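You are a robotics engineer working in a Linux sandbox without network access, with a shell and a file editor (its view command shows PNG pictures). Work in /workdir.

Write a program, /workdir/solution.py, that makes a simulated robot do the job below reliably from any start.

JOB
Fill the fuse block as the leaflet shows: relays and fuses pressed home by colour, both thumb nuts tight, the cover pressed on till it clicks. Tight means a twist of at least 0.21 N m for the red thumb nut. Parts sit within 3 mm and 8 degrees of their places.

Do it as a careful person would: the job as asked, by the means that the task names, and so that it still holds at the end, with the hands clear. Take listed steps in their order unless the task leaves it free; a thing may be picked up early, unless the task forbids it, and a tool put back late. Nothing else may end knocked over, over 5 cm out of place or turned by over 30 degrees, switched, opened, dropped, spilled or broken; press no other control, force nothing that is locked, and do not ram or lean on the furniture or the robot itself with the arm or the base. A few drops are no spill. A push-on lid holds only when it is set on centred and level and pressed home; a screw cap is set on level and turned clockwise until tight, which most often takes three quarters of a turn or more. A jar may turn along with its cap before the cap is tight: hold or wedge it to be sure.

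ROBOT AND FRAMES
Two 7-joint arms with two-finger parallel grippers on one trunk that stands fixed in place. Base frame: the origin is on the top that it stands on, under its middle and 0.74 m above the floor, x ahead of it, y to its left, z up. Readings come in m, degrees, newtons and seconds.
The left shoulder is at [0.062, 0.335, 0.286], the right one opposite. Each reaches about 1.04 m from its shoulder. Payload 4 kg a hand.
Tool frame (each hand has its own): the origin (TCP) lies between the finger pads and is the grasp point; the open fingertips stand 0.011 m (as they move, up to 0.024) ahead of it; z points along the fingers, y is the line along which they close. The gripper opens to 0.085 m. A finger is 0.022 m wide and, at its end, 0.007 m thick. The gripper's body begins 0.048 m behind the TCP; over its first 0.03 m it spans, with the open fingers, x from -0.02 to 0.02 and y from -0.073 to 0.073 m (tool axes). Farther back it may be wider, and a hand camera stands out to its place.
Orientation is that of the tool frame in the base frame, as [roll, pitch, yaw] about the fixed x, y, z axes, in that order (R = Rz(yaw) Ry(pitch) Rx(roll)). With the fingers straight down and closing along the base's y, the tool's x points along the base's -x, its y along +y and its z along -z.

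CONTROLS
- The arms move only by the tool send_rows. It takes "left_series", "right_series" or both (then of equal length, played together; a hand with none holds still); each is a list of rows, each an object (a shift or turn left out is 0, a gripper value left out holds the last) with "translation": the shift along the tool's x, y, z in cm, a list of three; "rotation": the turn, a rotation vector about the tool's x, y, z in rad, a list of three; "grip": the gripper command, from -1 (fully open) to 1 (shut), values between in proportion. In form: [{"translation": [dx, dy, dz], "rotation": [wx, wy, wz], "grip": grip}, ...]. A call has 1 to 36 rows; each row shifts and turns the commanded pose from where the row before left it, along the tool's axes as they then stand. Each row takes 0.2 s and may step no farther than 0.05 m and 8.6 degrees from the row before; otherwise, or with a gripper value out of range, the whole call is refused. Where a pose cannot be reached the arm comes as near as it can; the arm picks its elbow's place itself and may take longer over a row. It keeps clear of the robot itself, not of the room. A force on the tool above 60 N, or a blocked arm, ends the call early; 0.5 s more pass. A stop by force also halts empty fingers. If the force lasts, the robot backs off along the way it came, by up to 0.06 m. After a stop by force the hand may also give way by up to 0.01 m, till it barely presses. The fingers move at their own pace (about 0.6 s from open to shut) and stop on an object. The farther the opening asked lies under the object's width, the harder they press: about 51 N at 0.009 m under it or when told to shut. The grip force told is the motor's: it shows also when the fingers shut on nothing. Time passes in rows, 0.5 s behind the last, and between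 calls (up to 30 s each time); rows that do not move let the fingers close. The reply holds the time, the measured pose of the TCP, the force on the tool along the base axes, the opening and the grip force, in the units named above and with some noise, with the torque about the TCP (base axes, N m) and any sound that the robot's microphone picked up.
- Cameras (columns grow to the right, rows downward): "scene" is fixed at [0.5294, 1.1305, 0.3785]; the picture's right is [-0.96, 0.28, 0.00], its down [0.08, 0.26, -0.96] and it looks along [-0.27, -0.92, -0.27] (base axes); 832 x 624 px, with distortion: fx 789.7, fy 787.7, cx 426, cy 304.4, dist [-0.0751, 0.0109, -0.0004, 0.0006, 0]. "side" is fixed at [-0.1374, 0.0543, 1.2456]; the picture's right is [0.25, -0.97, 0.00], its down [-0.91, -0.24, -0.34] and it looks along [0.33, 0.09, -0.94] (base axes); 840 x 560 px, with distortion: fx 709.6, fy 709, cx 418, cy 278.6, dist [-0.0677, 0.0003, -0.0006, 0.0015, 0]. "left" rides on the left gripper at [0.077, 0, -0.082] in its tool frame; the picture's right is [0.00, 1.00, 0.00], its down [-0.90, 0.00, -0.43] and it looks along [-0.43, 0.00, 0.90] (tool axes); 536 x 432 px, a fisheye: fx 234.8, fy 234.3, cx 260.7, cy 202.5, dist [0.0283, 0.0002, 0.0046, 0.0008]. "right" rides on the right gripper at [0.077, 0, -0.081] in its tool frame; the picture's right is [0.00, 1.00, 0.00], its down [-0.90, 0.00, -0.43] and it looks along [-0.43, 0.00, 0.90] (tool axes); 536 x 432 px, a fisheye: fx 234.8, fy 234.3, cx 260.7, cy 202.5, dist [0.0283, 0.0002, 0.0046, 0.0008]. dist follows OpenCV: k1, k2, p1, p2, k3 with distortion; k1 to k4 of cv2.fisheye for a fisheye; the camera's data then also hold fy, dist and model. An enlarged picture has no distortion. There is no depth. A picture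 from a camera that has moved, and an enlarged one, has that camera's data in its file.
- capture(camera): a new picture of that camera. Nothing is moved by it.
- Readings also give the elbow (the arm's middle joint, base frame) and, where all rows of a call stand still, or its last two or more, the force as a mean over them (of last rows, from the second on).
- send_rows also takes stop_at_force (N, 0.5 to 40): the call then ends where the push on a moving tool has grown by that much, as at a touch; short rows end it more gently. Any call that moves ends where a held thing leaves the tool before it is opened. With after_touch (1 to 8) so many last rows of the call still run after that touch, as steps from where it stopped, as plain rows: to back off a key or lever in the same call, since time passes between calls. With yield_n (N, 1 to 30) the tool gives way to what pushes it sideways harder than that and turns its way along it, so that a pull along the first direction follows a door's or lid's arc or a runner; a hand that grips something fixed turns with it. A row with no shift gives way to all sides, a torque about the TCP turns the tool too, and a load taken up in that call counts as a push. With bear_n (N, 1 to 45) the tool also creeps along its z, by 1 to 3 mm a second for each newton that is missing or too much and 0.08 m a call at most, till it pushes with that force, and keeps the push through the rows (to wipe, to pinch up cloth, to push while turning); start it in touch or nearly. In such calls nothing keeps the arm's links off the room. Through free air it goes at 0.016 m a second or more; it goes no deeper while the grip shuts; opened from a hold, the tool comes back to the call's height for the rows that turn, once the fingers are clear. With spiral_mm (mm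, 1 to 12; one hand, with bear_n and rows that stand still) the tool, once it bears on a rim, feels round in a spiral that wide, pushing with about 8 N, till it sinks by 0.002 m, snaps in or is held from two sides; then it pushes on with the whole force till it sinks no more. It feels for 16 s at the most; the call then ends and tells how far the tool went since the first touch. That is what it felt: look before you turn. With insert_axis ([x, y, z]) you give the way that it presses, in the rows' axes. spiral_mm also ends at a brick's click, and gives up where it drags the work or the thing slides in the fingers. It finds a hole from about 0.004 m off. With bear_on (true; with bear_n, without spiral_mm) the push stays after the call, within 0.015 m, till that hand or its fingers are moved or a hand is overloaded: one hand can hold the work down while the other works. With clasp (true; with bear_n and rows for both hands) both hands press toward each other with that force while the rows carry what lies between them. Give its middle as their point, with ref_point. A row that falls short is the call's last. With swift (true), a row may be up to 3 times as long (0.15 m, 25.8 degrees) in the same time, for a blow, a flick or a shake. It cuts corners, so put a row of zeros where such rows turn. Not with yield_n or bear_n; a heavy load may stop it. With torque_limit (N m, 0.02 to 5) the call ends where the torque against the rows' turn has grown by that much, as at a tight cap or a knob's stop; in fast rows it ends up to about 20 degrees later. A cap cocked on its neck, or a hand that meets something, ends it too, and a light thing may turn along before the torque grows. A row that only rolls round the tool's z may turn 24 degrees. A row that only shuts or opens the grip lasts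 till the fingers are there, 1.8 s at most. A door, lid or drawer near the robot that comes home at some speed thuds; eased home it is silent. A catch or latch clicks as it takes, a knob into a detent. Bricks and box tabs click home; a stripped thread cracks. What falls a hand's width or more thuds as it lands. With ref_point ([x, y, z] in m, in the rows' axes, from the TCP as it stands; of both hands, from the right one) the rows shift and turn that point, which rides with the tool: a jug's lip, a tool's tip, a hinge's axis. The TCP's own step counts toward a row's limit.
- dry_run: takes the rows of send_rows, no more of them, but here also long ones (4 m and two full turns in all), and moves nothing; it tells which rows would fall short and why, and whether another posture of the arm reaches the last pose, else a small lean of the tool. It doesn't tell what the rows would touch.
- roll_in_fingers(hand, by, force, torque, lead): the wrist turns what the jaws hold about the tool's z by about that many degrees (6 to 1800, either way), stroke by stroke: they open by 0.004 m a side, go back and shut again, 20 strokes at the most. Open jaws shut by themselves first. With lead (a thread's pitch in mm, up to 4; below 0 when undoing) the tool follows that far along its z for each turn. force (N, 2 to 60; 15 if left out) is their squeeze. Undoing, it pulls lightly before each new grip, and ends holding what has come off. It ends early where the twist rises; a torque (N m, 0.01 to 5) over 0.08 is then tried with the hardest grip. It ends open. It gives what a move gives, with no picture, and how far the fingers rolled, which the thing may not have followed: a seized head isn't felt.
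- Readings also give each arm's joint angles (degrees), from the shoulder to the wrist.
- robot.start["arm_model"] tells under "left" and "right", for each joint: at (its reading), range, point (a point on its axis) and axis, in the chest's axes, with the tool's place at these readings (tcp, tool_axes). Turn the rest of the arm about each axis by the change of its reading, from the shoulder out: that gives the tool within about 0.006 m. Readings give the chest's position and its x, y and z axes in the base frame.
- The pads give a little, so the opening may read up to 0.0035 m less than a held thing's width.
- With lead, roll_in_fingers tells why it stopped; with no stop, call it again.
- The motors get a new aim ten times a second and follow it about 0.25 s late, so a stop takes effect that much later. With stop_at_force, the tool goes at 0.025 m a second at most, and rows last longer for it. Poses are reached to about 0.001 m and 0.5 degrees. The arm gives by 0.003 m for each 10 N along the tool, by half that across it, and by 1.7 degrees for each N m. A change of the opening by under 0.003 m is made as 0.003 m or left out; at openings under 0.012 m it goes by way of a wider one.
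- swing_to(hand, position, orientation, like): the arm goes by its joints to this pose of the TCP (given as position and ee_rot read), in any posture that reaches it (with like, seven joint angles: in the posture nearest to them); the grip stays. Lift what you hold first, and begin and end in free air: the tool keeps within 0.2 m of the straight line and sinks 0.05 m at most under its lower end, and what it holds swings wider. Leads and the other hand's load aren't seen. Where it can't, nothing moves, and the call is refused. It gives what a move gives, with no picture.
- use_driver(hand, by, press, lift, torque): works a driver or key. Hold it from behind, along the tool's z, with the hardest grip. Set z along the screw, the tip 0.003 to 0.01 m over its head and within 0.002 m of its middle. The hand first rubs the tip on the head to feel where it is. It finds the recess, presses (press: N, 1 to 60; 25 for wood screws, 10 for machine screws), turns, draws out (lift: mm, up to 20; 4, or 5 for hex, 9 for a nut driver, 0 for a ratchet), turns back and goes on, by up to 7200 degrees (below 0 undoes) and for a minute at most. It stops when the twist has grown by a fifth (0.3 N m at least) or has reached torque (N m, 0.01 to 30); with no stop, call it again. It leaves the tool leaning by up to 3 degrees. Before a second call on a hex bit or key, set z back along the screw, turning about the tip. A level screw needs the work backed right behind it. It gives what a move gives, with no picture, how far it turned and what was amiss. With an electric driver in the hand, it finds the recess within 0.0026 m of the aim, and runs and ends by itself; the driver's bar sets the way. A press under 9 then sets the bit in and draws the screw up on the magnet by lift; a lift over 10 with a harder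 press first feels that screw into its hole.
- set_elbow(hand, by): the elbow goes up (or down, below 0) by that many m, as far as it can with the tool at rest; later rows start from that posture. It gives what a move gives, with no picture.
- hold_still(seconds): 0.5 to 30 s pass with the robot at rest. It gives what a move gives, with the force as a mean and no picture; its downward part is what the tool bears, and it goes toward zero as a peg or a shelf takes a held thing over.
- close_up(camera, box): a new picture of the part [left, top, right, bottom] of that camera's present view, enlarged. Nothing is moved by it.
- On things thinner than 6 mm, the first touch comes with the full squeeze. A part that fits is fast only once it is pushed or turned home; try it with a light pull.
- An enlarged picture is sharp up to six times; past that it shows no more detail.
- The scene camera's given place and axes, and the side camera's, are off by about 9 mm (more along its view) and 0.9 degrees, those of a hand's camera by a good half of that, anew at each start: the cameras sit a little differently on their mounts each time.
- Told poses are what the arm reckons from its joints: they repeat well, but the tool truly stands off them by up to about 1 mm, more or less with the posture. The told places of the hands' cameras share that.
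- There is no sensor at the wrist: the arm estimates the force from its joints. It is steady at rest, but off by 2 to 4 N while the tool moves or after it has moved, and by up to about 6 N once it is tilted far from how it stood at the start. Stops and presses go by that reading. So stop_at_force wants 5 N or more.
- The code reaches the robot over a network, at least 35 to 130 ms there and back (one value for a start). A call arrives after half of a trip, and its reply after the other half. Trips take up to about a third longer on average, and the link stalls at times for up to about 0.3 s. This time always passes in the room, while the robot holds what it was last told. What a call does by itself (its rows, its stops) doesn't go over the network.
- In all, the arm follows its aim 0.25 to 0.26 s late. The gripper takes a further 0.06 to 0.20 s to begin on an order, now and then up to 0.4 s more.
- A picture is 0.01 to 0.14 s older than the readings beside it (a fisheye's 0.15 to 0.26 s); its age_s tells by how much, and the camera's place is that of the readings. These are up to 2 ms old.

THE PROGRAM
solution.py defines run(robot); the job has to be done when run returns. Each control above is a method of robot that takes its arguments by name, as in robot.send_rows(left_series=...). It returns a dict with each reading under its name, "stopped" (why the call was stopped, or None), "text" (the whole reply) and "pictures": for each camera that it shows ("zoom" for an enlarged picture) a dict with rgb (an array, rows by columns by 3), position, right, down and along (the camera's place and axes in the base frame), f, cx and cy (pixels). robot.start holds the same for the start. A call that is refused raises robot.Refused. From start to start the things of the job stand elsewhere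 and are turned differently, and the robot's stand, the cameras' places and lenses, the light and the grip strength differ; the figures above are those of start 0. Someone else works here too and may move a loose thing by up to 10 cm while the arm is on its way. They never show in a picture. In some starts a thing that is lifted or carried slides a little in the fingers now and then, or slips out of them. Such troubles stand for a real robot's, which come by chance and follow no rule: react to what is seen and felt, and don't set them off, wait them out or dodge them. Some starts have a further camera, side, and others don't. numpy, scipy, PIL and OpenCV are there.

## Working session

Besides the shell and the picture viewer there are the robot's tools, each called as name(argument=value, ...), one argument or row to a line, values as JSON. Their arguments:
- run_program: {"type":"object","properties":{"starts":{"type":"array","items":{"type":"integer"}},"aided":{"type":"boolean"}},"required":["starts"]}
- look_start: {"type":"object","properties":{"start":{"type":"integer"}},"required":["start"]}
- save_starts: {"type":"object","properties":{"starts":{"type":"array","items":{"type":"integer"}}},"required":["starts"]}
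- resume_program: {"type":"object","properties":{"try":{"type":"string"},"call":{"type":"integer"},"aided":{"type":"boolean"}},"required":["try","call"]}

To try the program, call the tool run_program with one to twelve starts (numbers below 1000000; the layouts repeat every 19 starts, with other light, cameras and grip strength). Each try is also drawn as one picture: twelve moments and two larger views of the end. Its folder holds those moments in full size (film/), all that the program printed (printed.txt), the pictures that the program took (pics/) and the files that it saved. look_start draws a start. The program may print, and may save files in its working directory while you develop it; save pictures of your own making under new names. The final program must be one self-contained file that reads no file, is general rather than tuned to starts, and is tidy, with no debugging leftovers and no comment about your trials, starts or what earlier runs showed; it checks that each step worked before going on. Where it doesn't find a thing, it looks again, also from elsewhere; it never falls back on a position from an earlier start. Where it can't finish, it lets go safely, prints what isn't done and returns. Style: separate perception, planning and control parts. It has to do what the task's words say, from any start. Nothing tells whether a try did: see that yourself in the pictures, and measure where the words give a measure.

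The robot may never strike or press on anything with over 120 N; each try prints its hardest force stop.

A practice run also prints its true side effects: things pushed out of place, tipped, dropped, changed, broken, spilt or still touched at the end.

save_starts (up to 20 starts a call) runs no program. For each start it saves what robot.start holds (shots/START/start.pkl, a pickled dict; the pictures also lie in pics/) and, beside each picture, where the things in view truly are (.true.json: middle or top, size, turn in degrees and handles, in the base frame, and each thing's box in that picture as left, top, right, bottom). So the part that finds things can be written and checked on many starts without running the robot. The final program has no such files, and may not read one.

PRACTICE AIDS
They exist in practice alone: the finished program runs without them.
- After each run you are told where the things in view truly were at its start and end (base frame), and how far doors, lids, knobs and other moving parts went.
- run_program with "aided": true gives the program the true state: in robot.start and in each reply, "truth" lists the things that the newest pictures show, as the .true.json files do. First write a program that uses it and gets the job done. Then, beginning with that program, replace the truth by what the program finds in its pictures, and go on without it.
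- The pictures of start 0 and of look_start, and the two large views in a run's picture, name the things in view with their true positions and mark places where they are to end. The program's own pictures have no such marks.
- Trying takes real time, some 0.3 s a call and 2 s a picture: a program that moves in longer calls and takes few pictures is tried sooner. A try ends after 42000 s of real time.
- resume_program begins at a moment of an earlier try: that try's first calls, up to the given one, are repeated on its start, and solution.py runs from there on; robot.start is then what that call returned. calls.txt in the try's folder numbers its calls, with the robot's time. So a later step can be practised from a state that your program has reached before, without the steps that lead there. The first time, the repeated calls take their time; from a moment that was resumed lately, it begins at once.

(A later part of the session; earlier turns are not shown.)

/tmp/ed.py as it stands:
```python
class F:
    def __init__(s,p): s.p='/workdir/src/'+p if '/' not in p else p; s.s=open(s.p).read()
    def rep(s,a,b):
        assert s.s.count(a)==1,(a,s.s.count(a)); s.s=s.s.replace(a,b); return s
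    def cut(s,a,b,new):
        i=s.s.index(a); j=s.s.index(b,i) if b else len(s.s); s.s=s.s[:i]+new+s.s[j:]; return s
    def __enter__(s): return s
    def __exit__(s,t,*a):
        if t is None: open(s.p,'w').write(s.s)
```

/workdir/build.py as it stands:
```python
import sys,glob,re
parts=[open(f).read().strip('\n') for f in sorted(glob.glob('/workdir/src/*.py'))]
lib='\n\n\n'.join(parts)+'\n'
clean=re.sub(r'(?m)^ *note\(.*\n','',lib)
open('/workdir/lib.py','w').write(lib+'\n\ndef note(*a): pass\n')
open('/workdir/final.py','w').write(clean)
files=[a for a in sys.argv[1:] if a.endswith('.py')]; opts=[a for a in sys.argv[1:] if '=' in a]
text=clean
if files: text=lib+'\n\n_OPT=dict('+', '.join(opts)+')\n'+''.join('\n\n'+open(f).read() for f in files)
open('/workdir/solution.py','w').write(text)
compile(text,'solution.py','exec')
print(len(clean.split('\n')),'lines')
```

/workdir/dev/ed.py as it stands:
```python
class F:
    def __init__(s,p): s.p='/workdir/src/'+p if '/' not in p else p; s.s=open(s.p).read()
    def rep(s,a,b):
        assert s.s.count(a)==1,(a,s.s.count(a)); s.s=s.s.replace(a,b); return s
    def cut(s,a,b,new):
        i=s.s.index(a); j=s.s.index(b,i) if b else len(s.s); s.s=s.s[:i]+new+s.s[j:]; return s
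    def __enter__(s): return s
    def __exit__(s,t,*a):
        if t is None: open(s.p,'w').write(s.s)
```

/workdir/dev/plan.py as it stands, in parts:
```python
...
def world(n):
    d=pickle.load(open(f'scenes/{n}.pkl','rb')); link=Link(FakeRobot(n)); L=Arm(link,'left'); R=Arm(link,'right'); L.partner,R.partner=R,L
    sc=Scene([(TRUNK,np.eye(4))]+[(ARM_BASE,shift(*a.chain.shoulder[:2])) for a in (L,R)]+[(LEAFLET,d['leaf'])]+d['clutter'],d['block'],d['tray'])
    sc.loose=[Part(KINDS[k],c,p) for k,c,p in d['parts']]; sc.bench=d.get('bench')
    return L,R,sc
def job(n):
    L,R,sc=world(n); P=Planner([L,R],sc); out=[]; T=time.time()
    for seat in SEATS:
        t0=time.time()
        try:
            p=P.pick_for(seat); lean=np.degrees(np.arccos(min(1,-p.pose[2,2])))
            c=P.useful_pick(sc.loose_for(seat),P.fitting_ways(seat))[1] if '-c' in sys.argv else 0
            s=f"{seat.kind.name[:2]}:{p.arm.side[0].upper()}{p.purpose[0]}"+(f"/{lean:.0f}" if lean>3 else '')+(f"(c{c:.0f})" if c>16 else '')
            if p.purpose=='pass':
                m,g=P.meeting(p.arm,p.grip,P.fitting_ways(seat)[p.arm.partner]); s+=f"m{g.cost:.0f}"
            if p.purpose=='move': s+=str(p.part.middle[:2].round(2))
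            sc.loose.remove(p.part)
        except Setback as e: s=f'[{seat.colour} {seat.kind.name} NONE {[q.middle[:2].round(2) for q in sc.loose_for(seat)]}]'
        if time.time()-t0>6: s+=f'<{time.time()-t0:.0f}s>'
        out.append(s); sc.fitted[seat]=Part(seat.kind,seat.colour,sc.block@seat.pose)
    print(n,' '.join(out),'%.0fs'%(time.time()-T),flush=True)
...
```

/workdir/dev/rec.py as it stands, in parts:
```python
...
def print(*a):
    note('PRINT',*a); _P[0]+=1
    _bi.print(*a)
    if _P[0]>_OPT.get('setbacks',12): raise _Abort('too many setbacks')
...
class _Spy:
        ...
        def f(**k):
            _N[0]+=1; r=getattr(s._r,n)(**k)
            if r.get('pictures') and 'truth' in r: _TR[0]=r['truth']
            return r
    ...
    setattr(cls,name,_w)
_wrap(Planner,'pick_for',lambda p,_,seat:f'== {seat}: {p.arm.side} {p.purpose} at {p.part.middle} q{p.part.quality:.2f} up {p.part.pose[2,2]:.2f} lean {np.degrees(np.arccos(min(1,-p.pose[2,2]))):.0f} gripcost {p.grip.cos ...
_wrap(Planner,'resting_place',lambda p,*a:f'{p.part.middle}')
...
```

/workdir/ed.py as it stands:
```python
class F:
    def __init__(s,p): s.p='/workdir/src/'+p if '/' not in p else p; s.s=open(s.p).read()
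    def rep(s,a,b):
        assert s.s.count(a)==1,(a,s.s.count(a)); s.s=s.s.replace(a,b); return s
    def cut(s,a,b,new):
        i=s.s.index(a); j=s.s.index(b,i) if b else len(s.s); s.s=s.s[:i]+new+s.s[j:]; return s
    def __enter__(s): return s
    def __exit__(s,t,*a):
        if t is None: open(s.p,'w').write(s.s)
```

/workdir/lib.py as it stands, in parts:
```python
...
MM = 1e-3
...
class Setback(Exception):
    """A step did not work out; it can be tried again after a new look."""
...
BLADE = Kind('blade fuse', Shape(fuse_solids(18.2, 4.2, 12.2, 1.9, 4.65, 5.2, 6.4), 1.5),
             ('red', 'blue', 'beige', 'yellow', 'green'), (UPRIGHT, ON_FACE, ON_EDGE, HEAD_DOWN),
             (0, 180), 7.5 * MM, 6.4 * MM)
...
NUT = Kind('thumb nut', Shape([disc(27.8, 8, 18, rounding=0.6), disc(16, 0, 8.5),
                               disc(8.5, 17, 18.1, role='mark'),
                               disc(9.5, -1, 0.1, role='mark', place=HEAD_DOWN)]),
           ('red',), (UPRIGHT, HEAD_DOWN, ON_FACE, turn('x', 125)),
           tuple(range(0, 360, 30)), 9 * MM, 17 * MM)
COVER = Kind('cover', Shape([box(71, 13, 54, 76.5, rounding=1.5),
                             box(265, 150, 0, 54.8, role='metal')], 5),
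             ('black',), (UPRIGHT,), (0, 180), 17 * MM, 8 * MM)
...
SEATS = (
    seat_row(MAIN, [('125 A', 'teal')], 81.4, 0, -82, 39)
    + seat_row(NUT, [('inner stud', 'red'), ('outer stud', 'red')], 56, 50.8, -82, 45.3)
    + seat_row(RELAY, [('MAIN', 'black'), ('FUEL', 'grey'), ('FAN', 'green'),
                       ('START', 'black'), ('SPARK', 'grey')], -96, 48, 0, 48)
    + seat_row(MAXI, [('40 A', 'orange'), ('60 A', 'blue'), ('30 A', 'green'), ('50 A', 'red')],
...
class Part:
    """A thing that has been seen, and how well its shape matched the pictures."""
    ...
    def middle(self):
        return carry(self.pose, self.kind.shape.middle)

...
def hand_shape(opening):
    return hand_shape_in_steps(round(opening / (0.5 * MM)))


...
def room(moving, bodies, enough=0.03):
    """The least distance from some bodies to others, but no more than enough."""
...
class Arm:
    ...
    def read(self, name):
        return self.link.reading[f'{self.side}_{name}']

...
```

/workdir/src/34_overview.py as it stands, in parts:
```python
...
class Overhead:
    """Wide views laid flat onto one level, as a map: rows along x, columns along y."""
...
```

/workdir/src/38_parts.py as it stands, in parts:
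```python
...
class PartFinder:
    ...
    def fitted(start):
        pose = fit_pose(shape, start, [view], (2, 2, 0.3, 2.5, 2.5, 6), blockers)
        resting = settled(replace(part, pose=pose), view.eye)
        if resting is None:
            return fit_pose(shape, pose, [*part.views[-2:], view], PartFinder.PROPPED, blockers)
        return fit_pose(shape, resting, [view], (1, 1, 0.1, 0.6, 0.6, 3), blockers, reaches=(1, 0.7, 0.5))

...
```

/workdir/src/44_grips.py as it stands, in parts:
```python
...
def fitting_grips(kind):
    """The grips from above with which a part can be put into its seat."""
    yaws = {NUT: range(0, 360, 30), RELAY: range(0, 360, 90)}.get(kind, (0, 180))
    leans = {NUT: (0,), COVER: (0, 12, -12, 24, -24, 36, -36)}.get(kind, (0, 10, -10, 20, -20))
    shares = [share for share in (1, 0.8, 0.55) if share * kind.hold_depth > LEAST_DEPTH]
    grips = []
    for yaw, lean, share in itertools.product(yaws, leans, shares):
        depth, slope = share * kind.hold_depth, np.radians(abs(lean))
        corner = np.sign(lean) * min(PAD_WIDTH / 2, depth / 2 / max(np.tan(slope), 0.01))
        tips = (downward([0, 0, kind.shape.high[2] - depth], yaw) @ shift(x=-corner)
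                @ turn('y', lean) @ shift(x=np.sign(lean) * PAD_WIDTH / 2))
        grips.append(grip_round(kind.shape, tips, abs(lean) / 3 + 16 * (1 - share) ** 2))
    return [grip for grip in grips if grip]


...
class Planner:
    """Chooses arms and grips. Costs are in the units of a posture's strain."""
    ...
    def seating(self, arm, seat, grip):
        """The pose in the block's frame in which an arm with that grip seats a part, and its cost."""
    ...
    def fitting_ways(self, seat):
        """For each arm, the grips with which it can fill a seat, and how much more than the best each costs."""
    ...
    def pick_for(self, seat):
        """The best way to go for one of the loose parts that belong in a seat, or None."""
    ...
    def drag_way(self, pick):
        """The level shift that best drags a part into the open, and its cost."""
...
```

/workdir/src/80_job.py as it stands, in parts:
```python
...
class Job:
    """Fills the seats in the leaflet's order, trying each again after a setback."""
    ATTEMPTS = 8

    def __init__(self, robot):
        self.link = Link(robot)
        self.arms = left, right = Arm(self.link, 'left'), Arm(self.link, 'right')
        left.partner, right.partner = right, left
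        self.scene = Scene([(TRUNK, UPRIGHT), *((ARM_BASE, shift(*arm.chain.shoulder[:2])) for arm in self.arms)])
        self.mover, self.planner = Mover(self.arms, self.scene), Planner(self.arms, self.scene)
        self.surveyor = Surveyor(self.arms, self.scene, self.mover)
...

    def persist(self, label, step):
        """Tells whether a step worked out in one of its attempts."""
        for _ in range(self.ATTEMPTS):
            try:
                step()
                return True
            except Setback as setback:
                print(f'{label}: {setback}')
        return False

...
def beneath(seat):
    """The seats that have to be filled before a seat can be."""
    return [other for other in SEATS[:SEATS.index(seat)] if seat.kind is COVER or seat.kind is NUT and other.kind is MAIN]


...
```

```bash
cd /workdir && ./py - <<'E'
from ed import F
with F('80_job.py') as f:
    f.rep("ATTEMPTS = 8","ATTEMPTS = 6")
    f.rep('''            for seat in SEATS:
                if all(other in self.scene.fitted for other in beneath(seat)):
                    self.persist(str(seat), functools.partial(self.fill, seat))
                    self.persist(str(seat), functools.partial(self.empty_hands, seat))
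''','''            for _, step in itertools.groupby(SEATS, key=lambda seat: seat.kind):
                for seat in filter(self.is_due, list(step) * 2):
                    self.persist(str(seat), functools.partial(self.fill, seat))
                    self.persist(str(seat), functools.partial(self.empty_hands, seat))
''')
    f.rep('''    def persist(''','''    def is_due(self, seat):
        return seat not in self.scene.fitted and all(other in self.scene.fitted for other in beneath(seat))

    def persist(''')
s=open('dev/rec.py').read()
s=s.replace("lambda p,_,seat:f'== ","lambda p,_,seat:p and f'== ")
open('dev/rec.py','w').write(s)
s=open('dev/plan.py').read()
s=s.replace("p=P.pick_for(seat);","p=P.pick_for(seat)\n            if p is None: raise Setback()\n            pass;")
s=s.replace("if p.purpose=='move': s+=str(p.part.middle[:2].round(2))","if p.purpose in('move','drag'): s+=str(p.part.middle[:2].round(2))\n            if p.purpose=='drag': s+=str(P.drag_way(p)[0][:2].round(2))")
s=s.replace("sc.bench=d.get('bench')","sc.bench=Overhead.__new__(Overhead); sc.bench.bench=np.zeros((400,880),bool); sc.bench.bench[20:330,280:760]=True")
open('dev/plan.py','w').write(s)
E
python build.py;  timeout 560 ./py dev/plan.py 3 6 8 9 10 11 12 7 | sed 's/.*ma:\([^ ]*\) ma:\([^ ]*\) ma:\([^ ]*\) ma:\([^ ]*\) bl/\1 \2 \3 \4 bl/'
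```

```text
2509 lines
Rf/10 Rf Rf Rf bl:Rf bl:Lpm0<11s> bl:Lpm0 bl:Rd[0.13 0.03][0.03 0.01] bl:Rpm8<6s> bl:Lpm0 co:Lf 65s
Rf Lpm0<9s> Rf Rf bl:Rm/45[0.08 0.  ] bl:Lpm0<9s> bl:Lm[-0.   -0.09] bl:Rpm8<7s> bl:Rm[0.13 0.06]<6s> bl:Rf co:Lf 80s
Rf/10 Lp/15m0<14s> Rf Rf bl:Rf bl:Rf bl:Rf bl:Lpm0<9s> bl:Rd[0.25 0.09][-0.08  0.  ] bl:Ld[ 0.22 -0.07][-0.05  0.  ]<8s> co:Lf 105s
Rf Lpm0<7s> Rf/10 Rf bl:Lm[ 0.13 -0.08]<14s> bl:Rm[0.2  0.08]<17s> bl:Rf/20 bl:Lm/30[ 0.13 -0.02]<10s> bl:Rf/10 bl:Rf co:Lf/24 142s
10 ma:Rf th:Lf<17s> th:Lpm1<21s> re:Lf re:Lf/7 re:Lf re:Lf re:Rpm0<9s> ma:Rf/10 ma:Rd[0.22 0.22][-0.03  0.  ]<9s> ma:Rf ma:Rf bl:Rm/15[0.13 0.  ] bl:Rf bl:Ld/20[ 0.11 -0.05][-0.   -0.05] bl:Rpm8 bl:Rpm8<8s> bl:Lpm0 co:Lf 100s
Rf/10 Rf Rf Rf bl:Rf bl:Rf bl:Lpm0 bl:Rd[0.32 0.09][-0.07 -0.04] bl:Rpm8<7s> bl:Lpm0 co:Lf 57s
Rf/10 Rf Rf Rf bl:Rm[0.18 0.07]<7s> bl:Lpm0<12s> bl:Lm/15[0.1  0.01] bl:Rd[0.22 0.15][-0.07 -0.04] bl:Rpm8<9s> bl:Rf co:Rf 70s
Rf/10 Rf Rf Rf bl:Lm/15[ 0.13 -0.03] bl:Rm[0.15 0.09]<8s> bl:Lpm0 bl:Rm/15[0.1  0.08] bl:Lm/15[ 0.08 -0.03] bl:Rf co:Lf 65s
```

```bash
cd /workdir
python build.py dev/rec.py setbacks=12
```

```text
2509 lines
```

run_program(
  starts=[57,66,65,67],
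  aided=true,
)

```text
start 57: the program ran to its end; ended at 1555 s after 739 calls; force stops 0; side effects: none; picture: runs/027_start57/film.png
truly, at the start (base frame, m): main fuse middle [0.333, -0.206, 0.028], turned -90.0 degrees; black plug-in relay middle [0.383, -0.122, 0.025], turned -90.0 degrees; grey plug-in relay middle [0.434, 0.095, 0.014], turned -30.0 degrees; green plug-in relay middle [0.383, -0.17, 0.025], turned -90.0 degrees; black plug-in relay middle [0.419, -0.257, 0.017], turned -5.0 degrees; grey plug-in relay middle [0.383, -0.074, 0.025], turned -90.0 degrees; orange maxi fuse middle [0.325, -0.106, 0.023], turned -90.0 degrees; blue maxi fuse middle [0.325, -0.022, 0.023], turned -90.0 degrees; green maxi fuse middle [0.325, -0.148, 0.023], turned -90.0 degrees; red maxi fuse middle [0.325, -0.064, 0.023], turned -90.0 degrees; red blade fuse middle [0.207, -0.046, 0.002], turned -175.0 degrees; blue blade fuse middle [0.16, 0.002, 0.002], turned -151.0 degrees; beige blade fuse middle [0.129, -0.184, 0.002], turned 120.0 degrees; yellow blade fuse middle [0.132, 0.126, 0.002], turned 179.0 degrees; blue blade fuse middle [0.099, -0.113, 0.002], turned -117.0 degrees; green blade fuse middle [0.205, -0.124, 0.002], turned 143.0 degrees
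truly, at the end (base frame, m): main fuse middle [0.277, 0.109, 0.045], turned -90.0 degrees; black plug-in relay middle [0.359, 0.286, 0.055], turned -90.0 degrees; grey plug-in relay middle [0.359, 0.094, 0.056], turned -90.0 degrees; green plug-in relay middle [0.359, 0.19, 0.055], turned -90.0 degrees; black plug-in relay middle [0.359, 0.142, 0.055], turned -90.0 degrees; grey plug-in relay middle [0.359, 0.238, 0.056], turned -90.0 degrees; orange maxi fuse middle [0.3, 0.293, 0.054], turned -90.0 degrees; blue maxi fuse middle [0.3, 0.254, 0.054], turned -90.0 degrees; green maxi fuse middle [0.3, 0.215, 0.054], turned -90.0 degrees; red maxi fuse middle [0.3, 0.176, 0.054], turned -90.0 degrees; red blade fuse middle [0.263, 0.299, 0.046], turned 90.0 degrees; blue blade fuse middle [0.263, 0.273, 0.047], turned 90.0 degrees; beige blade fuse middle [0.263, 0.247, 0.046], turned 90.0 degrees; yellow blade fuse middle [0.263, 0.221, 0.047], turned 90.0 degrees; blue blade fuse middle [0.263, 0.195, 0.046], turned 90.0 degrees; green blade fuse middle [0.263, 0.169, 0.047], turned 90.0 degrees
The fuse block is filled and covered.

start 66: the program ran to its end; ended at 2804 s after 1399 calls; force stops 0; side effects: none; picture: runs/027_start66/film.png
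truly, at the start (base frame, m): main fuse middle [0.202, -0.174, 0.028], turned -85.0 degrees; black plug-in relay middle [0.464, -0.072, 0.014], turned 99.0 degrees; grey plug-in relay middle [0.359, 0.023, 0.014], turned -167.0 degrees; green plug-in relay middle [0.375, -0.137, 0.014], turned 111.0 degrees; black plug-in relay middle [0.289, -0.268, 0.014], turned -137.0 degrees; grey plug-in relay middle [0.292, -0.055, 0.014], turned -158.0 degrees; orange maxi fuse middle [0.186, -0.075, 0.023], turned -85.0 degrees; blue maxi fuse middle [0.332, 0.09, 0.004], turned -21.0 degrees; green maxi fuse middle [0.189, -0.117, 0.023], turned -85.0 degrees; red maxi fuse middle [0.182, -0.034, 0.023], turned -85.0 degrees; red blade fuse middle [0.13, -0.079, 0.021], turned -85.0 degrees; blue blade fuse middle [0.199, 0.086, 0.002], turned 24.0 degrees; beige blade fuse middle [0.135, -0.137, 0.021], turned -85.0 degrees; yellow blade fuse middle [0.125, -0.022, 0.021], turned -85.0 degrees; blue blade fuse middle [0.132, -0.108, 0.021], turned -85.0 degrees; green blade fuse middle [0.127, -0.05, 0.021], turned -85.0 degrees
truly, at the end (base frame, m): main fuse middle [0.177, 0.158, 0.045], turned -90.0 degrees; black plug-in relay middle [0.259, 0.336, 0.055], turned -90.0 degrees; grey plug-in relay middle [0.259, 0.144, 0.055], turned -90.0 degrees; green plug-in relay middle [0.259, 0.24, 0.055], turned -91.0 degrees; black plug-in relay middle [0.258, 0.192, 0.056], turned -90.0 degrees; grey plug-in relay middle [0.258, 0.288, 0.056], turned -90.0 degrees; orange maxi fuse middle [0.2, 0.343, 0.054], turned 90.0 degrees; blue maxi fuse middle [0.2, 0.304, 0.054], turned 90.0 degrees; green maxi fuse middle [0.2, 0.265, 0.054], turned -90.0 degrees; red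 maxi fuse middle [0.2, 0.226, 0.055], turned -90.0 degrees; red blade fuse middle [0.328, 0.013, 0.002], turned -150.0 degrees; blue blade fuse middle [0.33, -0.047, 0.002], turned 1.0 degrees; beige blade fuse middle [0.135, -0.137, 0.021], turned -85.0 degrees; yellow blade fuse middle [0.125, -0.022, 0.021], turned -85.0 degrees; blue blade fuse middle [0.33, 0.073, 0.002], turned -180.0 degrees; green blade fuse middle [0.127, -0.05, 0.021], turned -85.0 degrees
solution.py:1957: UserWarning: Gimbal lock detected. Setting third angle to zero since it is not possible to uniquely determine all angles.
  if self.travel(goal, 40):
grey relay (FUEL): the left arm was stopped: stopped (left hand): the held thing left the tool; the commanded pose is now the measured one
black relay (START): the left arm was stopped: stopped (left hand): the held thing left the tool; the commanded pose is now the measured one
red blade fuse (10 A): the part does not come to lie where it can be gripped
red blade fuse (10 A): the part does not come to lie where it can be gripped
red blade fuse (10 A): the part does not come to lie where it can be gripped
red blade fuse (10 A): the part does not come to lie where it can be gripped
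red blade fuse (10 A): the part does not come to lie where it can be gripped
red blade fuse (10 A): the part does not come to lie where it can be gripped
blue blade fuse (15 A): the part does not come to lie where it can be gripped
blue blade fuse (15 A): the part does not come to lie where it can be gripped
blue blade fuse (15 A): the part does not come to lie where it can be gripped
blue blade fuse (15 A): the part does not come to lie where it can be gripped
blue blade fuse (15 A): the part does not come to lie where it can be gripped
ABORT too many setbacks

start 65: the program ran to its end; ended at 1671 s after 776 calls; force stops 0; side effects: none; picture: runs/027_start65/film.png
truly, at the start (base frame, m): main fuse middle [0.333, -0.156, 0.028], turned -90.0 degrees; black plug-in relay middle [0.516, -0.068, 0.014], turned 172.0 degrees; grey plug-in relay middle [0.393, 0.084, 0.014], turned 170.0 degrees; green plug-in relay middle [0.549, -0.011, 0.014], turned -177.0 degrees; black plug-in relay middle [0.37, -0.25, 0.014], turned 122.0 degrees; grey plug-in relay middle [0.453, 0.02, 0.014], turned 115.0 degrees; orange maxi fuse middle [0.325, -0.056, 0.023], turned -90.0 degrees; blue maxi fuse middle [0.324, 0.082, 0.004], turned 149.0 degrees; green maxi fuse middle [0.325, -0.098, 0.023], turned -90.0 degrees; red maxi fuse middle [0.325, -0.014, 0.023], turned -90.0 degrees; red blade fuse middle [0.269, -0.055, 0.021], turned -90.0 degrees; blue blade fuse middle [0.255, 0.091, 0.002], turned -141.0 degrees; beige blade fuse middle [0.269, -0.113, 0.021], turned -90.0 degrees; yellow blade fuse middle [0.182, 0.102, 0.002], turned -95.0 degrees; blue blade fuse middle [0.269, -0.084, 0.021], turned -90.0 degrees; green blade fuse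 middle [0.221, -0.068, 0.002], turned -30.0 degrees
truly, at the end (base frame, m): main fuse middle [0.277, 0.159, 0.045], turned -90.0 degrees; black plug-in relay middle [0.359, 0.336, 0.056], turned -90.0 degrees; grey plug-in relay middle [0.359, 0.144, 0.056], turned -90.0 degrees; green plug-in relay middle [0.359, 0.24, 0.055], turned -90.0 degrees; black plug-in relay middle [0.359, 0.192, 0.055], turned -90.0 degrees; grey plug-in relay middle [0.359, 0.288, 0.055], turned -90.0 degrees; orange maxi fuse middle [0.3, 0.343, 0.054], turned -90.0 degrees; blue maxi fuse middle [0.3, 0.304, 0.055], turned 90.0 degrees; green maxi fuse middle [0.3, 0.265, 0.054], turned -90.0 degrees; red maxi fuse middle [0.3, 0.226, 0.054], turned -90.0 degrees; red blade fuse middle [0.263, 0.349, 0.046], turned -90.0 degrees; blue blade fuse middle [0.263, 0.245, 0.048], turned 90.0 degrees; beige blade fuse middle [0.263, 0.297, 0.046], turned -90.0 degrees; yellow blade fuse middle [0.263, 0.271, 0.047], turned 90.0 degrees; blue blade fuse middle [0.263, 0.323, 0.047], turned -90.0 degrees; green blade fuse middle [0.263, 0.219, 0.047], turned 90.0 degrees
The fuse block is filled and covered.

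start 67: the program ran to its end; ended at 1621 s after 767 calls; force stops 0; side effects: none; picture: runs/027_start67/film.png
truly, at the start (base frame, m): main fuse middle [0.345, -0.176, 0.028], turned -95.0 degrees; black plug-in relay middle [0.402, -0.097, 0.025], turned -95.0 degrees; grey plug-in relay middle [0.426, 0.09, 0.014], turned -61.0 degrees; green plug-in relay middle [0.398, -0.144, 0.025], turned -95.0 degrees; black plug-in relay middle [0.394, -0.192, 0.025], turned -95.0 degrees; grey plug-in relay middle [0.406, -0.049, 0.025], turned -95.0 degrees; orange maxi fuse middle [0.345, -0.076, 0.023], turned -95.0 degrees; blue maxi fuse middle [0.222, 0.209, 0.004], turned -167.0 degrees; green maxi fuse middle [0.342, -0.118, 0.023], turned -95.0 degrees; red maxi fuse middle [0.349, -0.034, 0.023], turned -95.0 degrees; red blade fuse middle [0.13, 0.004, 0.002], turned -43.0 degrees; blue blade fuse middle [0.172, 0.094, 0.002], turned 169.0 degrees; beige blade fuse middle [0.105, -0.052, 0.002], turned 160.0 degrees; yellow blade fuse middle [0.141, 0.214, 0.002], turned 6.0 degrees; blue blade fuse middle [0.287, -0.099, 0.021], turned -95.0 degrees; green blade fuse middle [0.164, -0.052, 0.002], turned 163.0 degrees
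truly, at the end (base frame, m): main fuse middle [0.277, 0.158, 0.045], turned -90.0 degrees; black plug-in relay middle [0.359, 0.192, 0.055], turned -90.0 degrees; grey plug-in relay middle [0.359, 0.144, 0.055], turned -90.0 degrees; green plug-in relay middle [0.359, 0.24, 0.055], turned -90.0 degrees; black plug-in relay middle [0.359, 0.336, 0.055], turned -90.0 degrees; grey plug-in relay middle [0.359, 0.288, 0.055], turned -90.0 degrees; orange maxi fuse middle [0.3, 0.343, 0.054], turned -90.0 degrees; blue maxi fuse middle [0.3, 0.304, 0.054], turned 90.0 degrees; green maxi fuse middle [0.3, 0.265, 0.054], turned -90.0 degrees; red maxi fuse middle [0.3, 0.226, 0.054], turned -90.0 degrees; red blade fuse middle [0.263, 0.349, 0.046], turned 90.0 degrees; blue blade fuse middle [0.263, 0.245, 0.047], turned 90.0 degrees; beige blade fuse middle [0.263, 0.297, 0.046], turned 90.0 degrees; yellow blade fuse middle [0.263, 0.271, 0.047], turned 90.0 degrees; blue blade fuse middle [0.263, 0.323, 0.046], turned -90.0 degrees; green blade fuse middle [0.263, 0.219, 0.047], turned 90.0 degrees
beige blade fuse (5 A): there is no way to drag the beige blade fuse clear
The fuse block is filled and covered.
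```

```bash
cd /workdir; for s in 57 65 67; do echo == $s; grep -E "look_at|PRINT|END|rose|heard: (thud|crack|pop)|stopped|out of reach" runs/027_start$s/log.txt | sed -E 's/^#[0-9]+ //; s/look_at //; s/ fuse//' | cut -c1-150 | awk '/off/{printf "%s; ", substr($0, index($0,$3)); next}{print ""; print}' ; done
```

```text
== 57
teal main off [ 0.9 -0.2  0.6] ang 0.7 q 0.91; 
t414 v32     roll_in_fingers left F [-0.2, -3.4, -0.9] w 0.0408 fingers rolled: 321.0 strokes: 4 stopped: the twist at the wrist rose to the torque as
red thumb nut off [0.  0.4 0.9] ang 0.6 q 0.92; 
t653 v40     roll_in_fingers right F [1.1, 4.0, -1.4] w 0.0413 fingers rolled: 502.0 strokes: 5 stopped: the twist at the wrist rose to the torque ask
red thumb nut off [ 0.  -0.2  0.4] ang 0.8 q 0.91; black relay off [-0.1  0.6 -0.7] ang 0.9 q 0.93; grey relay off [0.1 0.5 0.2] ang 2.7 q 0.93; green relay off [ 0.2  0.7 -0.3] ang 1.3 q 0.95; black relay off [ 0.1  0.1 -1.3] ang 1.8 q 0.95; grey relay off [-0.6  0.3  0.8] ang 0.7 q 0.82; orange maxi off [ 0.1 -0.2  0.1] ang 0.3 q 0.94; blue maxi off [ 0.1 -0.  -0.5] ang 0.4 q 0.93; green maxi off [ 0.2  0.1 -0.5] ang 0.6 q 0.90; red maxi off [ 0.1 -0.  -0.6] ang 0.3 q 0.95; red blade off [ 0.3 -0.   0.5] ang 0.8 q 0.94; blue blade off [ 0.1 -0.   0.1] ang 0.4 q 0.93; beige blade off [ 0.5 -0.   0.2] ang 0.4 q 0.94; yellow blade off [0.1 0.1 0.7] ang 0.5 q 0.95; blue blade off [ 0.4  0.  -0.2] ang 0.6 q 0.90; green blade off [ 0.3 -0.   0.1] ang 0.3 q 0.93; black cover off [-0.4 -0.  -0.1] ang 0.2 q 0.90; 
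t1555 v140 PRINT The block is filled and covered.

t1555 v140 END real 1414 cpu 71
== 65
teal main off [-0.  -0.2  1.2] ang 0.6 q 0.89; 
t370 v28     roll_in_fingers right F [-0.9, 0.2, 1.0] w 0.0407 fingers rolled: 502.0 strokes: 5 stopped: the twist at the wrist rose to the torque ask
red thumb nut off [0.3 0.1 0.9] ang 1.2 q 0.92; 
t590 v32     roll_in_fingers left F [1.9, 0.3, -1.7] w 0.0407 fingers rolled: 296.0 strokes: 4 stopped: the twist at the wrist rose to the torque aske
red thumb nut off [ 0.1 -0.4  1.1] ang 1.1 q 0.90; black relay off [-0.   0.1 -0.3] ang 0.9 q 0.96; grey relay off [-0.3  0.1  0.6] ang 0.7 q 0.91; green relay off [ 0.   0.2 -0.2] ang 0.8 q 0.96; black relay off [ 0.   0.1 -0.5] ang 0.4 q 0.97; grey relay off [-0.2 -0.   0.5] ang 0.3 q 0.94; orange maxi off [ 0.3  0.2 -0.6] ang 0.7 q 0.96; blue maxi off [ 0.4  0.2 -0.5] ang 0.5 q 0.94; green maxi off [0.2 0.  0. ] ang 0.7 q 0.94; red maxi off [ 0.1  0.2 -0.7] ang 0.6 q 0.96; red blade off [ 0.1 -0.   0.9] ang 0.8 q 0.94; blue blade off [ 0.1 -0.   0.5] ang 0.8 q 0.94; beige blade off [ 0.2 -0.   0.5] ang 0.4 q 0.96; yellow blade off [ 0.2 -0.1  1. ] ang 0.4 q 0.97; blue blade off [ 0.2 -0.3  1.1] ang 1.3 q 0.91; green blade off [0.2 0.  0.1] ang 1.0 q 0.93; black cover off [-0.8 -0.4  0.9] ang 0.3 q 0.88; 
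t1671 v146 PRINT The block is filled and covered.

t1671 v146 END real 1529 cpu 88
== 67
teal main off [ 0.2 -0.1  1. ] ang 1.1 q 0.91; 
t396 v32     roll_in_fingers left F [-1.5, -2.6, 0.4] w 0.0412 fingers rolled: 296.0 strokes: 4 stopped: the twist at the wrist rose to the torque ask
red thumb nut off [0.  0.3 1.6] ang 0.7 q 0.92; 
t640 v40     roll_in_fingers right F [-1.5, 0.5, 0.7] w 0.0412 fingers rolled: 322.0 strokes: 4 stopped: the twist at the wrist rose to the torque ask
red thumb nut off [ 0.1 -0.   0.7] ang 0.9 q 0.93; black relay off [-0.2  0.2 -0.9] ang 1.0 q 0.93; grey relay off [-0.5  0.   0.2] ang 0.2 q 0.92; green relay off [ 0.1 -0.  -1. ] ang 0.2 q 0.97; black relay off [-0.3  0.2 -0.8] ang 0.9 q 0.90; 
t855 v64     send_rows left bear_n=10 spiral_mm=4 F [-1.0, -2.1, 0.3] w 0.0284 the left tool went since the first touch: [-0.0011, 0.0016, -0.0056] st
grey relay off [ 0.5 -0.1  5.6] ang 0.5 q 0.70; grey relay off [-0.1  0.2  0.3] ang 2.4 q 0.85; orange maxi off [-0.  -0.3  0.3] ang 0.1 q 0.94; blue maxi off [-0.3  0.2  0.2] ang 0.5 q 0.95; green maxi off [ 0.2 -0.   0. ] ang 0.7 q 0.92; red maxi off [ 0.2 -0.1 -0.5] ang 0.6 q 0.96; red blade off [ 0.2  0.1 -0.1] ang 0.8 q 0.95; blue blade off [ 0.3  0.  -0.1] ang 1.0 q 0.89; 
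t1236 v102 PRINT beige blade (5 A): there is no way to drag the beige blade fuse clear
beige blade off [ 0.2  0.  -0. ] ang 0.5 q 0.95; yellow blade off [ 0.1 -0.2  0.7] ang 2.4 q 0.87; blue blade off [0.1 0.  0.3] ang 0.8 q 0.93; green blade off [ 0.2  0.1 -0.5] ang 0.5 q 0.94; black cover off [-0.2  0.5 -0.2] ang 0.1 q 0.88; 
t1621 v140 PRINT The block is filled and covered.

t1621 v140 END real 1451 cpu 87
```

View /workdir/runs/027_start65/film.png

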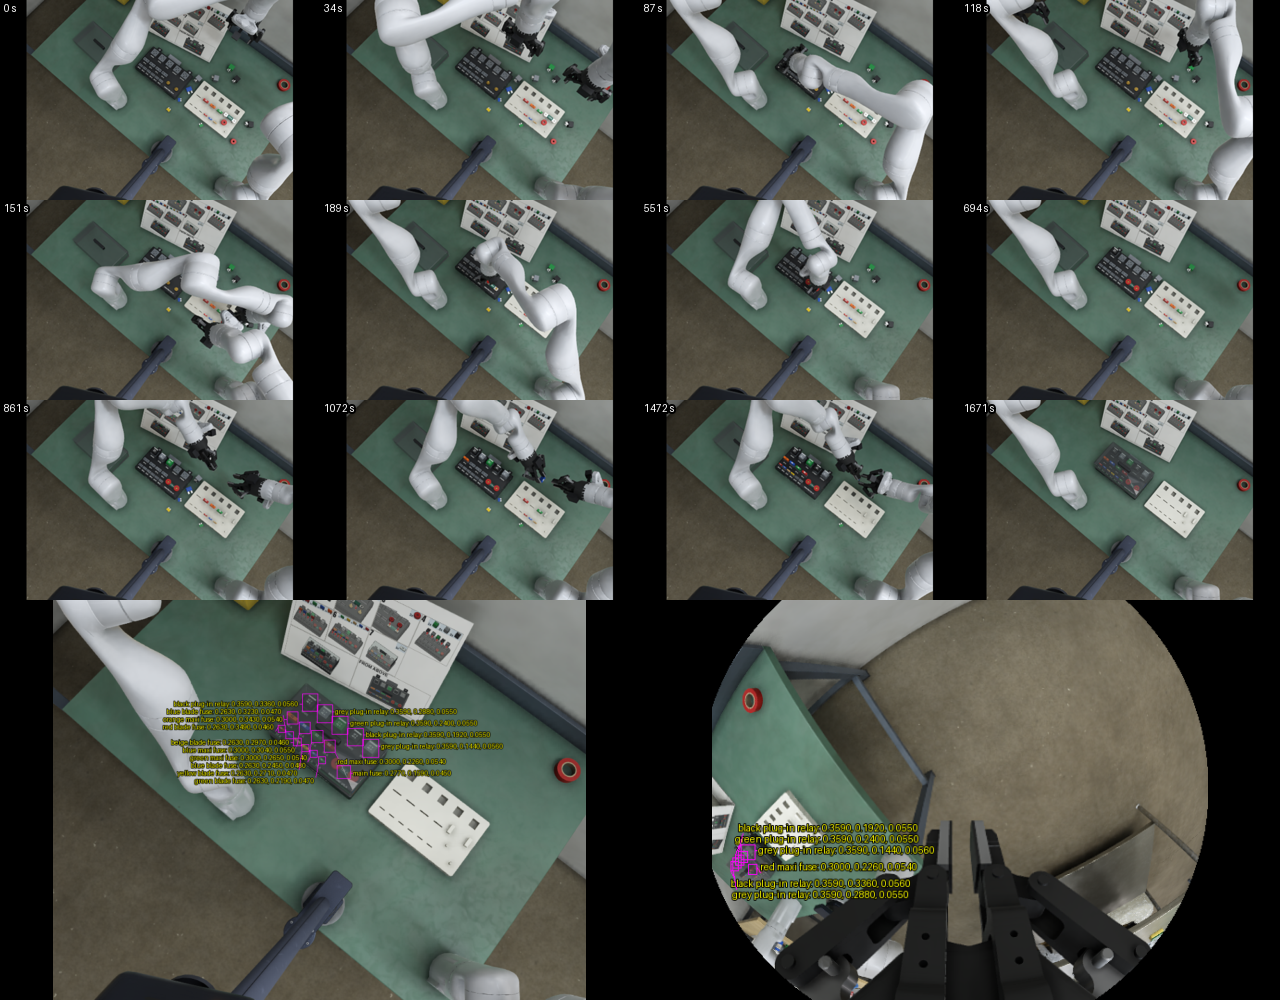

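```bash
cd /workdir && grep -h roll_in runs/027_start65/log.txt | cut -c1-420; ./lg 027_start66 190 'snapshot|press |held err|felt|lowered|bear_n|heard: snap|roll_in' | sed -n '1,400p' | awk '/relay \(FUEL\)/{f=1} f' | head -95
```

```text
#103 t256 v28     roll_in_fingers right F [-1.1, -0.5, 0.3] w 0.0407 fingers rolled: 910.0 strokes: 6
#105 t317 v28     roll_in_fingers right F [0.0, -0.6, 2.0] w 0.0407 fingers rolled: 720.0 strokes: 5
#107 t370 v28     roll_in_fingers right F [-0.9, 0.2, 1.0] w 0.0407 fingers rolled: 502.0 strokes: 5 stopped: the twist at the wrist rose to the torque asked for
#131 t478 v32     roll_in_fingers left F [0.3, -1.0, 0.0] w 0.0407 fingers rolled: 970.0 strokes: 6
#133 t551 v32     roll_in_fingers left F [1.7, -0.1, -0.9] w 0.0407 fingers rolled: 890.0 strokes: 6
#135 t590 v32     roll_in_fingers left F [1.9, 0.3, -1.7] w 0.0407 fingers rolled: 296.0 strokes: 4 stopped: the twist at the wrist rose to the torque asked for
#247 t870 v54 pick_for == grey relay (FUEL): left pass at [0.365 0.024 0.014] q0.86 up -0.02 lean 0 gripcost 0.1 
#259 t908 v56 shut left w 28.1 for 28.0
#264 t921 v56     swing_to left F [-1.5, -1.3, -0.2] w 0.0 heard: thud stopped (left hand): the held thing left the tool; the commanded pose is now the measured one
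#264 t921 v56 PRINT grey relay (FUEL): the left arm was stopped: stopped (left hand): the held thing left the tool; the commanded pose is now the measured one
#264 t921 v56 pick_for == grey relay (FUEL): left pass at [ 0.291 -0.049  0.014] q0.80 up -0.00 lean 15 gripcost 2.8 
#268 t930 v57 pick_for == grey relay (FUEL): left pass at [ 0.29  -0.049  0.014] q0.88 up 0.00 lean 15 gripcost 8.0 cpu 2.1
#277 t944 v59 shut left w 28.1 for 28.0
#285 t960 v61 measure_load left 2 moved [ 0.3 -0.1 -0.8] ang 1.5 q 0.84
#288 t962 v63 measure_load left 2 moved [ 0.2  0.2 -0.1] ang 0.5 q 0.83
#291 t966 v63 shut right w 28.1 for 28.0
#299 t986 v64 measure_load right 1 moved [-0.6 -0.   0.4] ang 2.5 q 0.94
#299 t986 v64 line_up FUEL right lean 0 block [-0.1 -0.2 -0. ]
#310 t1000 v65 look_at grey relay off [0.4 0.3 0.6] ang 3.0 q 0.89
#310 t1000 v65 pick_for == green relay (FAN): left pass at [ 0.377 -0.142  0.014] q0.81 up -0.00 lean 0 gripcost 0.1 
#322 t1023 v67 shut left w 28.1 for 28.0
#329 t1039 v69 measure_load left 2 moved [ 0.3 -0.4 -1. ] ang 0.3 q 0.81
#332 t1041 v71 measure_load left 2 moved [ 0.4 -0.3  0.1] ang 1.1 q 0.84
#335 t1046 v71 shut right w 28.1 for 28.0
#343 t1065 v72 measure_load right 1 moved [-0.7  0.   1.3] ang 0.6 q 0.90
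#343 t1065 v72 line_up FAN right lean 0 block [-0.1  0.  -0. ]
#353 t1078 v73 look_at green relay off [0.6 0.3 1.3] ang 0.6 q 0.97
#353 t1078 v73 pick_for == black relay (START): left pass at [ 0.293 -0.265  0.014] q0.82 up -0.00 lean 0 gripcost 0.2 
#365 t1102 v75 shut left w 28.1 for 28.0
#367 t1112 v75     swing_to left F [1.3, 0.1, 0.3] w 0.0 heard: thud stopped (left hand): the held thing left the tool; the commanded pose is now the measured one
#367 t1112 v75 PRINT black relay (START): the left arm was stopped: stopped (left hand): the held thing left the tool; the commanded pose is now the measured one
#412 t1173 v89 pick_for == black relay (START): left pass at [ 0.304 -0.15   0.012] q0.82 up -1.00 lean 0 gripcost 0.2 
#423 t1210 v91 shut left w 28.1 for 28.0
#432 t1230 v93 measure_load left 2 moved [1.3 0.2 5.7] ang 7.1 q 0.85
#435 t1231 v95 measure_load left 2 moved [-0. -0. -0.] ang 1.9 q 0.80
#438 t1236 v95 shut right w 28.5 for 28.0
#454 t1276 v96 measure_load right 1 moved [ 1.  -0.5  2.2] ang 5.3 q 0.79
#454 t1276 v96 line_up START right lean 0 block [ 0.4  0.2 -0. ]
#461 t1290 v98 measure_load right 2 moved [-1.6  0.1  1.3] ang 3.7 q 0.85
#466 t1304 v99 measure_load right 1 moved [-0.7  0.1  0.9] ang 2.0 q 0.90
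#466 t1304 v99 line_up START right lean 2 block [ 0.5  0.1 -0. ]
#476 t1318 v100 look_at black relay off [ 0.4  0.1 -0.3] ang 2.9 q 0.98
#476 t1318 v100 pick_for == grey relay (SPARK): left pass at [ 0.462 -0.159  0.014] q0.90 up 0.00 lean 0 gripcost 0.1 
#488 t1340 v102 shut left w 28.1 for 28.0
#495 t1356 v104 measure_load left 2 moved [ 1.  -0.  -1.5] ang 1.2 q 0.81
#498 t1358 v106 measure_load left 2 moved [ 0.2 -0.1 -0. ] ang 0.9 q 0.81
#501 t1362 v106 shut right w 28.1 for 28.0
#509 t1381 v107 measure_load right 1 moved [-0.1  0.1  0.2] ang 0.3 q 0.85
#509 t1381 v107 line_up SPARK right lean 0 block [ 1.6  0.2 -0. ]
#520 t1396 v108 look_at grey relay off [-0.7  0.2  0.4] ang 0.5 q 0.85
#520 t1396 v108 pick_for == orange maxi fuse (40 A): right fit at [ 0.185 -0.076  0.029] q0.91 up 1.00 lean 0 gripcost 0.2 
#529 t1410 v110 shut right w 8.9 for 8.9
#533 t1422 v111 measure_load right 1 moved [-0.3 -0.1  0.2] ang 0.8 q 0.74
#533 t1422 v111 line_up 40 A right lean 0 block [-0.4 -0.4  0. ]
#542 t1435 v112 look_at orange maxi fuse off [0.1 0.2 0. ] ang 0.7 q 0.95
#542 t1435 v112 pick_for == blue maxi fuse (60 A): left pass at [0.393 0.083 0.004] q0.95 up 0.00 lean 0 gripcost 0.3 
#555 t1462 v114 shut left w 29.2 for 29.3
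#562 t1475 v116 measure_load left 2 moved [ 1.6 -0.   0. ] ang 1.1 q 0.80
#565 t1477 v118 measure_load left 2 moved [-0.1 -0.1  0.1] ang 0.5 q 0.79
#568 t1481 v118 shut right w 8.9 for 8.9
#576 t1497 v119 measure_load right 1 moved [-0.5  0.3 -0. ] ang 0.4 q 0.86
#576 t1497 v119 line_up 60 A right lean 0 block [-0.4 -0.9 -0. ]
#585 t1510 v120 look_at blue maxi fuse off [ 0.2  0.2 -0.6] ang 0.1 q 0.95
#585 t1510 v120 pick_for == green maxi fuse (30 A): right fit at [ 0.189 -0.117  0.029] q0.97 up 1.00 lean 10 gripcost 3.6 
#594 t1522 v122 shut right w 8.9 for 8.9
#598 t1531 v123 measure_load right 1 moved [-0.3 -0.4  0.1] ang 0.8 q 0.81
#598 t1531 v123 line_up 30 A right lean 10 block [-0.2 -1.7 -0. ]
#607 t1543 v124 look_at green maxi fuse off [ 0.3  0.1 -1.5] ang 0.5 q 0.97
#607 t1543 v124 pick_for == red maxi fuse (50 A): right fit at [ 0.182 -0.034  0.029] q0.90 up 1.00 lean 0 gripcost 0.2 
#616 t1556 v126 shut right w 8.9 for 8.9
#620 t1564 v127 measure_load right 1 moved [-0.2 -0.1  0.3] ang 0.5 q 0.76
#620 t1564 v127 line_up 50 A right lean 0 block [ 0.  -0.3 -0. ]
#629 t1576 v128 look_at red maxi fuse off [ 0.2 -0.   0.5] ang 0.6 q 0.96
#629 t1576 v128 pick_for == red blade fuse (10 A): left move at [ 0.13  -0.079  0.024] q0.92 up 1.00 lean 0 gripcost 0.2 
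#641 t1598 v130 shut left w 4.8 for 5.1
#642 t1600 v130 resting_place [0.33  0.01  0.013] 
#648 t1610 v131 pick_for == red blade fuse (10 A): left move at [0.33  0.02  0.003] q0.95 up -0.00 lean 0 gripcost 1.1 
#657 t1624 v133 shut left w 19.2 for 19.2
#658 t1626 v133 resting_place [0.33  0.01  0.003] 
#664 t1642 v134 pick_for == red blade fuse (10 A): left move at [0.33  0.01  0.003] q0.93 up 0.01 lean 0 gripcost 1.1 
#673 t1652 v136 shut left w 19.2 for 19.2
#674 t1654 v136 resting_place [0.33  0.01  0.003] 
#680 t1661 v137 pick_for == red blade fuse (10 A): right move at [0.33  0.01  0.003] q0.94 up 0.01 lean 0 gripcost 1.1 
#692 t1690 v139 shut right w 19.2 for 19.2
#693 t1692 v139 resting_place [0.33  0.01  0.003] 
#699 t1699 v140 PRINT red blade fuse (10 A): the part does not come to lie where it can be gripped
#699 t1699 v140 pick_for == red blade fuse (10 A): left move at [0.33  0.01  0.003] q0.96 up -0.00 lean 0 gripcost 3.4 
#711 t1724 v142 shut left w 19.2 for 19.2
#712 t1726 v142 resting_place [0.33  0.01  0.003] 
#718 t1734 v143 pick_for == red blade fuse (10 A): right move at [0.33  0.01  0.003] q0.96 up 0.00 lean 0 gripcost 3.4 
#730 t1754 v145 shut right w 19.2 for 19.2
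#731 t1757 v145 resting_place [0.33  0.01  0.003] 
#737 t1764 v146 pick_for == red blade fuse (10 A): right move at [0.33  0.01  0.003] q0.94 up 0.01 lean 0 gripcost 4.2 
#746 t1774 v148 shut right w 18.5 for 18.2
#747 t1776 v148 resting_place [0.33  0.01  0.003] 
#753 t1783 v149 pick_for == red blade fuse (10 A): right move at [0.33  0.01  0.003] q0.93 up 0.01 lean 0 gripcost 1.1 
#762 t1793 v151 shut right w 19.2 for 19.2
#763 t1795 v151 resting_place [0.33  0.01  0.003] 
#769 t1804 v152 PRINT red blade fuse (10 A): the part does not come to lie where it can be gripped
#769 t1804 v152 pick_for == red blade fuse (10 A): right move at [0.329 0.01  0.003] q0.94 up 0.01 lean 0 gripcost 1.1 
#777 t1812 v154 shut right w 19.2 for 19.2
```

```bash
cd /workdir && ./py - <<'E'
from ed import F
with F('44_grips.py') as f:
    f.rep("leans = {NUT: (0,), COVER: (0, 12, -12, 24, -24, 36, -36)}.get(kind, (0, 10, -10, 20, -20))","most = {NUT: 0, BLADE: 50, COVER: 40}.get(kind, 30)")
    f.rep("itertools.product(yaws, leans, shares)","itertools.product(yaws, range(-most, most + 1, 10), shares)")
E
python build.py; ./py - <<'E'
import sys; sys.path.insert(0,'dev')
from plan import *
L,R,sc=world(9); P=Planner([L,R],sc); sc.loose=[]
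for seat in SEATS:
    if seat.kind in (BLADE,COVER) or seat.label in('40 A','60 A'):
        W=P.fitting_ways(seat)
        for a in (L,R):
            out=[]
            for c,g in W[a]:
                pose,cost=P.seating(a,seat,g); T=sc.block@pose@g.pose
                out.append('%.0f%s/c%.0f/g%.0f/r%.0f'%(np.degrees(np.arccos(min(1,-T[2,2]))),'+' if T[1,2]>0 else '-',cost,g.cost,room([(hand_shape(0.011),T)],sc.fixtures)/MM))
            print(seat,a.side,out[:10:2])
    sc.fitted[seat]=Part(seat.kind,seat.colour,sc.block@seat.pose)
E
```

```text
2509 lines
orange maxi fuse (40 A) left []
orange maxi fuse (40 A) right ['0-/c5/g0/r25', '0-/c5/g1/r25', '10+/c5/g4/r25', '0-/c5/g4/r25', '10+/c5/g4/r25']
blue maxi fuse (60 A) left []
blue maxi fuse (60 A) right ['0-/c5/g0/r20', '0-/c5/g1/r21', '10+/c4/g4/r23', '0-/c5/g4/r22', '10+/c4/g4/r23']
red blade fuse (10 A) left ['50-/c4/g18/r17', '50-/c6/g18/r17', '50-/c4/g20/r18', '50-/c6/g20/r18']
red blade fuse (10 A) right []
blue blade fuse (15 A) left ['50-/c9/g18/r7', '50+/c8/g20/r13', '50-/c9/g20/r6']
blue blade fuse (15 A) right ['40+/c6/g15/r6', '40+/c8/g15/r6', '40+/c6/g16/r7', '40+/c8/g16/r7']
beige blade fuse (5 A) left ['40+/c10/g15/r18', '40+/c10/g15/r18', '40+/c10/g16/r19', '40+/c10/g16/r19']
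beige blade fuse (5 A) right ['20+/c4/g8/r4', '20+/c4/g9/r3', '20+/c7/g8/r7', '20+/c8/g9/r5', '30+/c5/g11/r10']
yellow blade fuse (20 A) left ['40+/c6/g15/r30', '40+/c7/g15/r28', '40+/c6/g16/r30', '40+/c7/g16/r28']
yellow blade fuse (20 A) right ['0-/c5/g0/r3', '0-/c5/g1/r3', '10+/c5/g4/r3', '10+/c5/g5/r3', '20+/c4/g8/r10']
blue blade fuse (15 A) left ['40+/c3/g15/r30', '30+/c8/g11/r30', '40+/c3/g16/r30', '40+/c6/g15/r30', '30+/c8/g13/r30']
blue blade fuse (15 A) right ['0-/c5/g0/r3', '0-/c5/g1/r3', '10+/c4/g4/r9', '10-/c5/g4/r3', '10+/c4/g5/r9']
green blade fuse (30 A) left ['30+/c5/g11/r30', '30+/c5/g13/r30', '30+/c6/g11/r30', '40+/c3/g15/r30', '40+/c3/g16/r30']
green blade fuse (30 A) right ['0-/c5/g0/r8', '0-/c5/g1/r8', '10+/c4/g4/r19', '10-/c5/g4/r3', '10+/c4/g5/r19']
black cover (top) left ['30+/c2/g10/r30', '20+/c5/g7/r30', '30+/c2/g11/r30', '20+/c5/g8/r30', '20+/c7/g7/r30']
black cover (top) right ['0-/c4/g0/r30', '0-/c4/g1/r30', '10+/c3/g3/r30', '10+/c4/g3/r30', '10+/c3/g4/r30']
```

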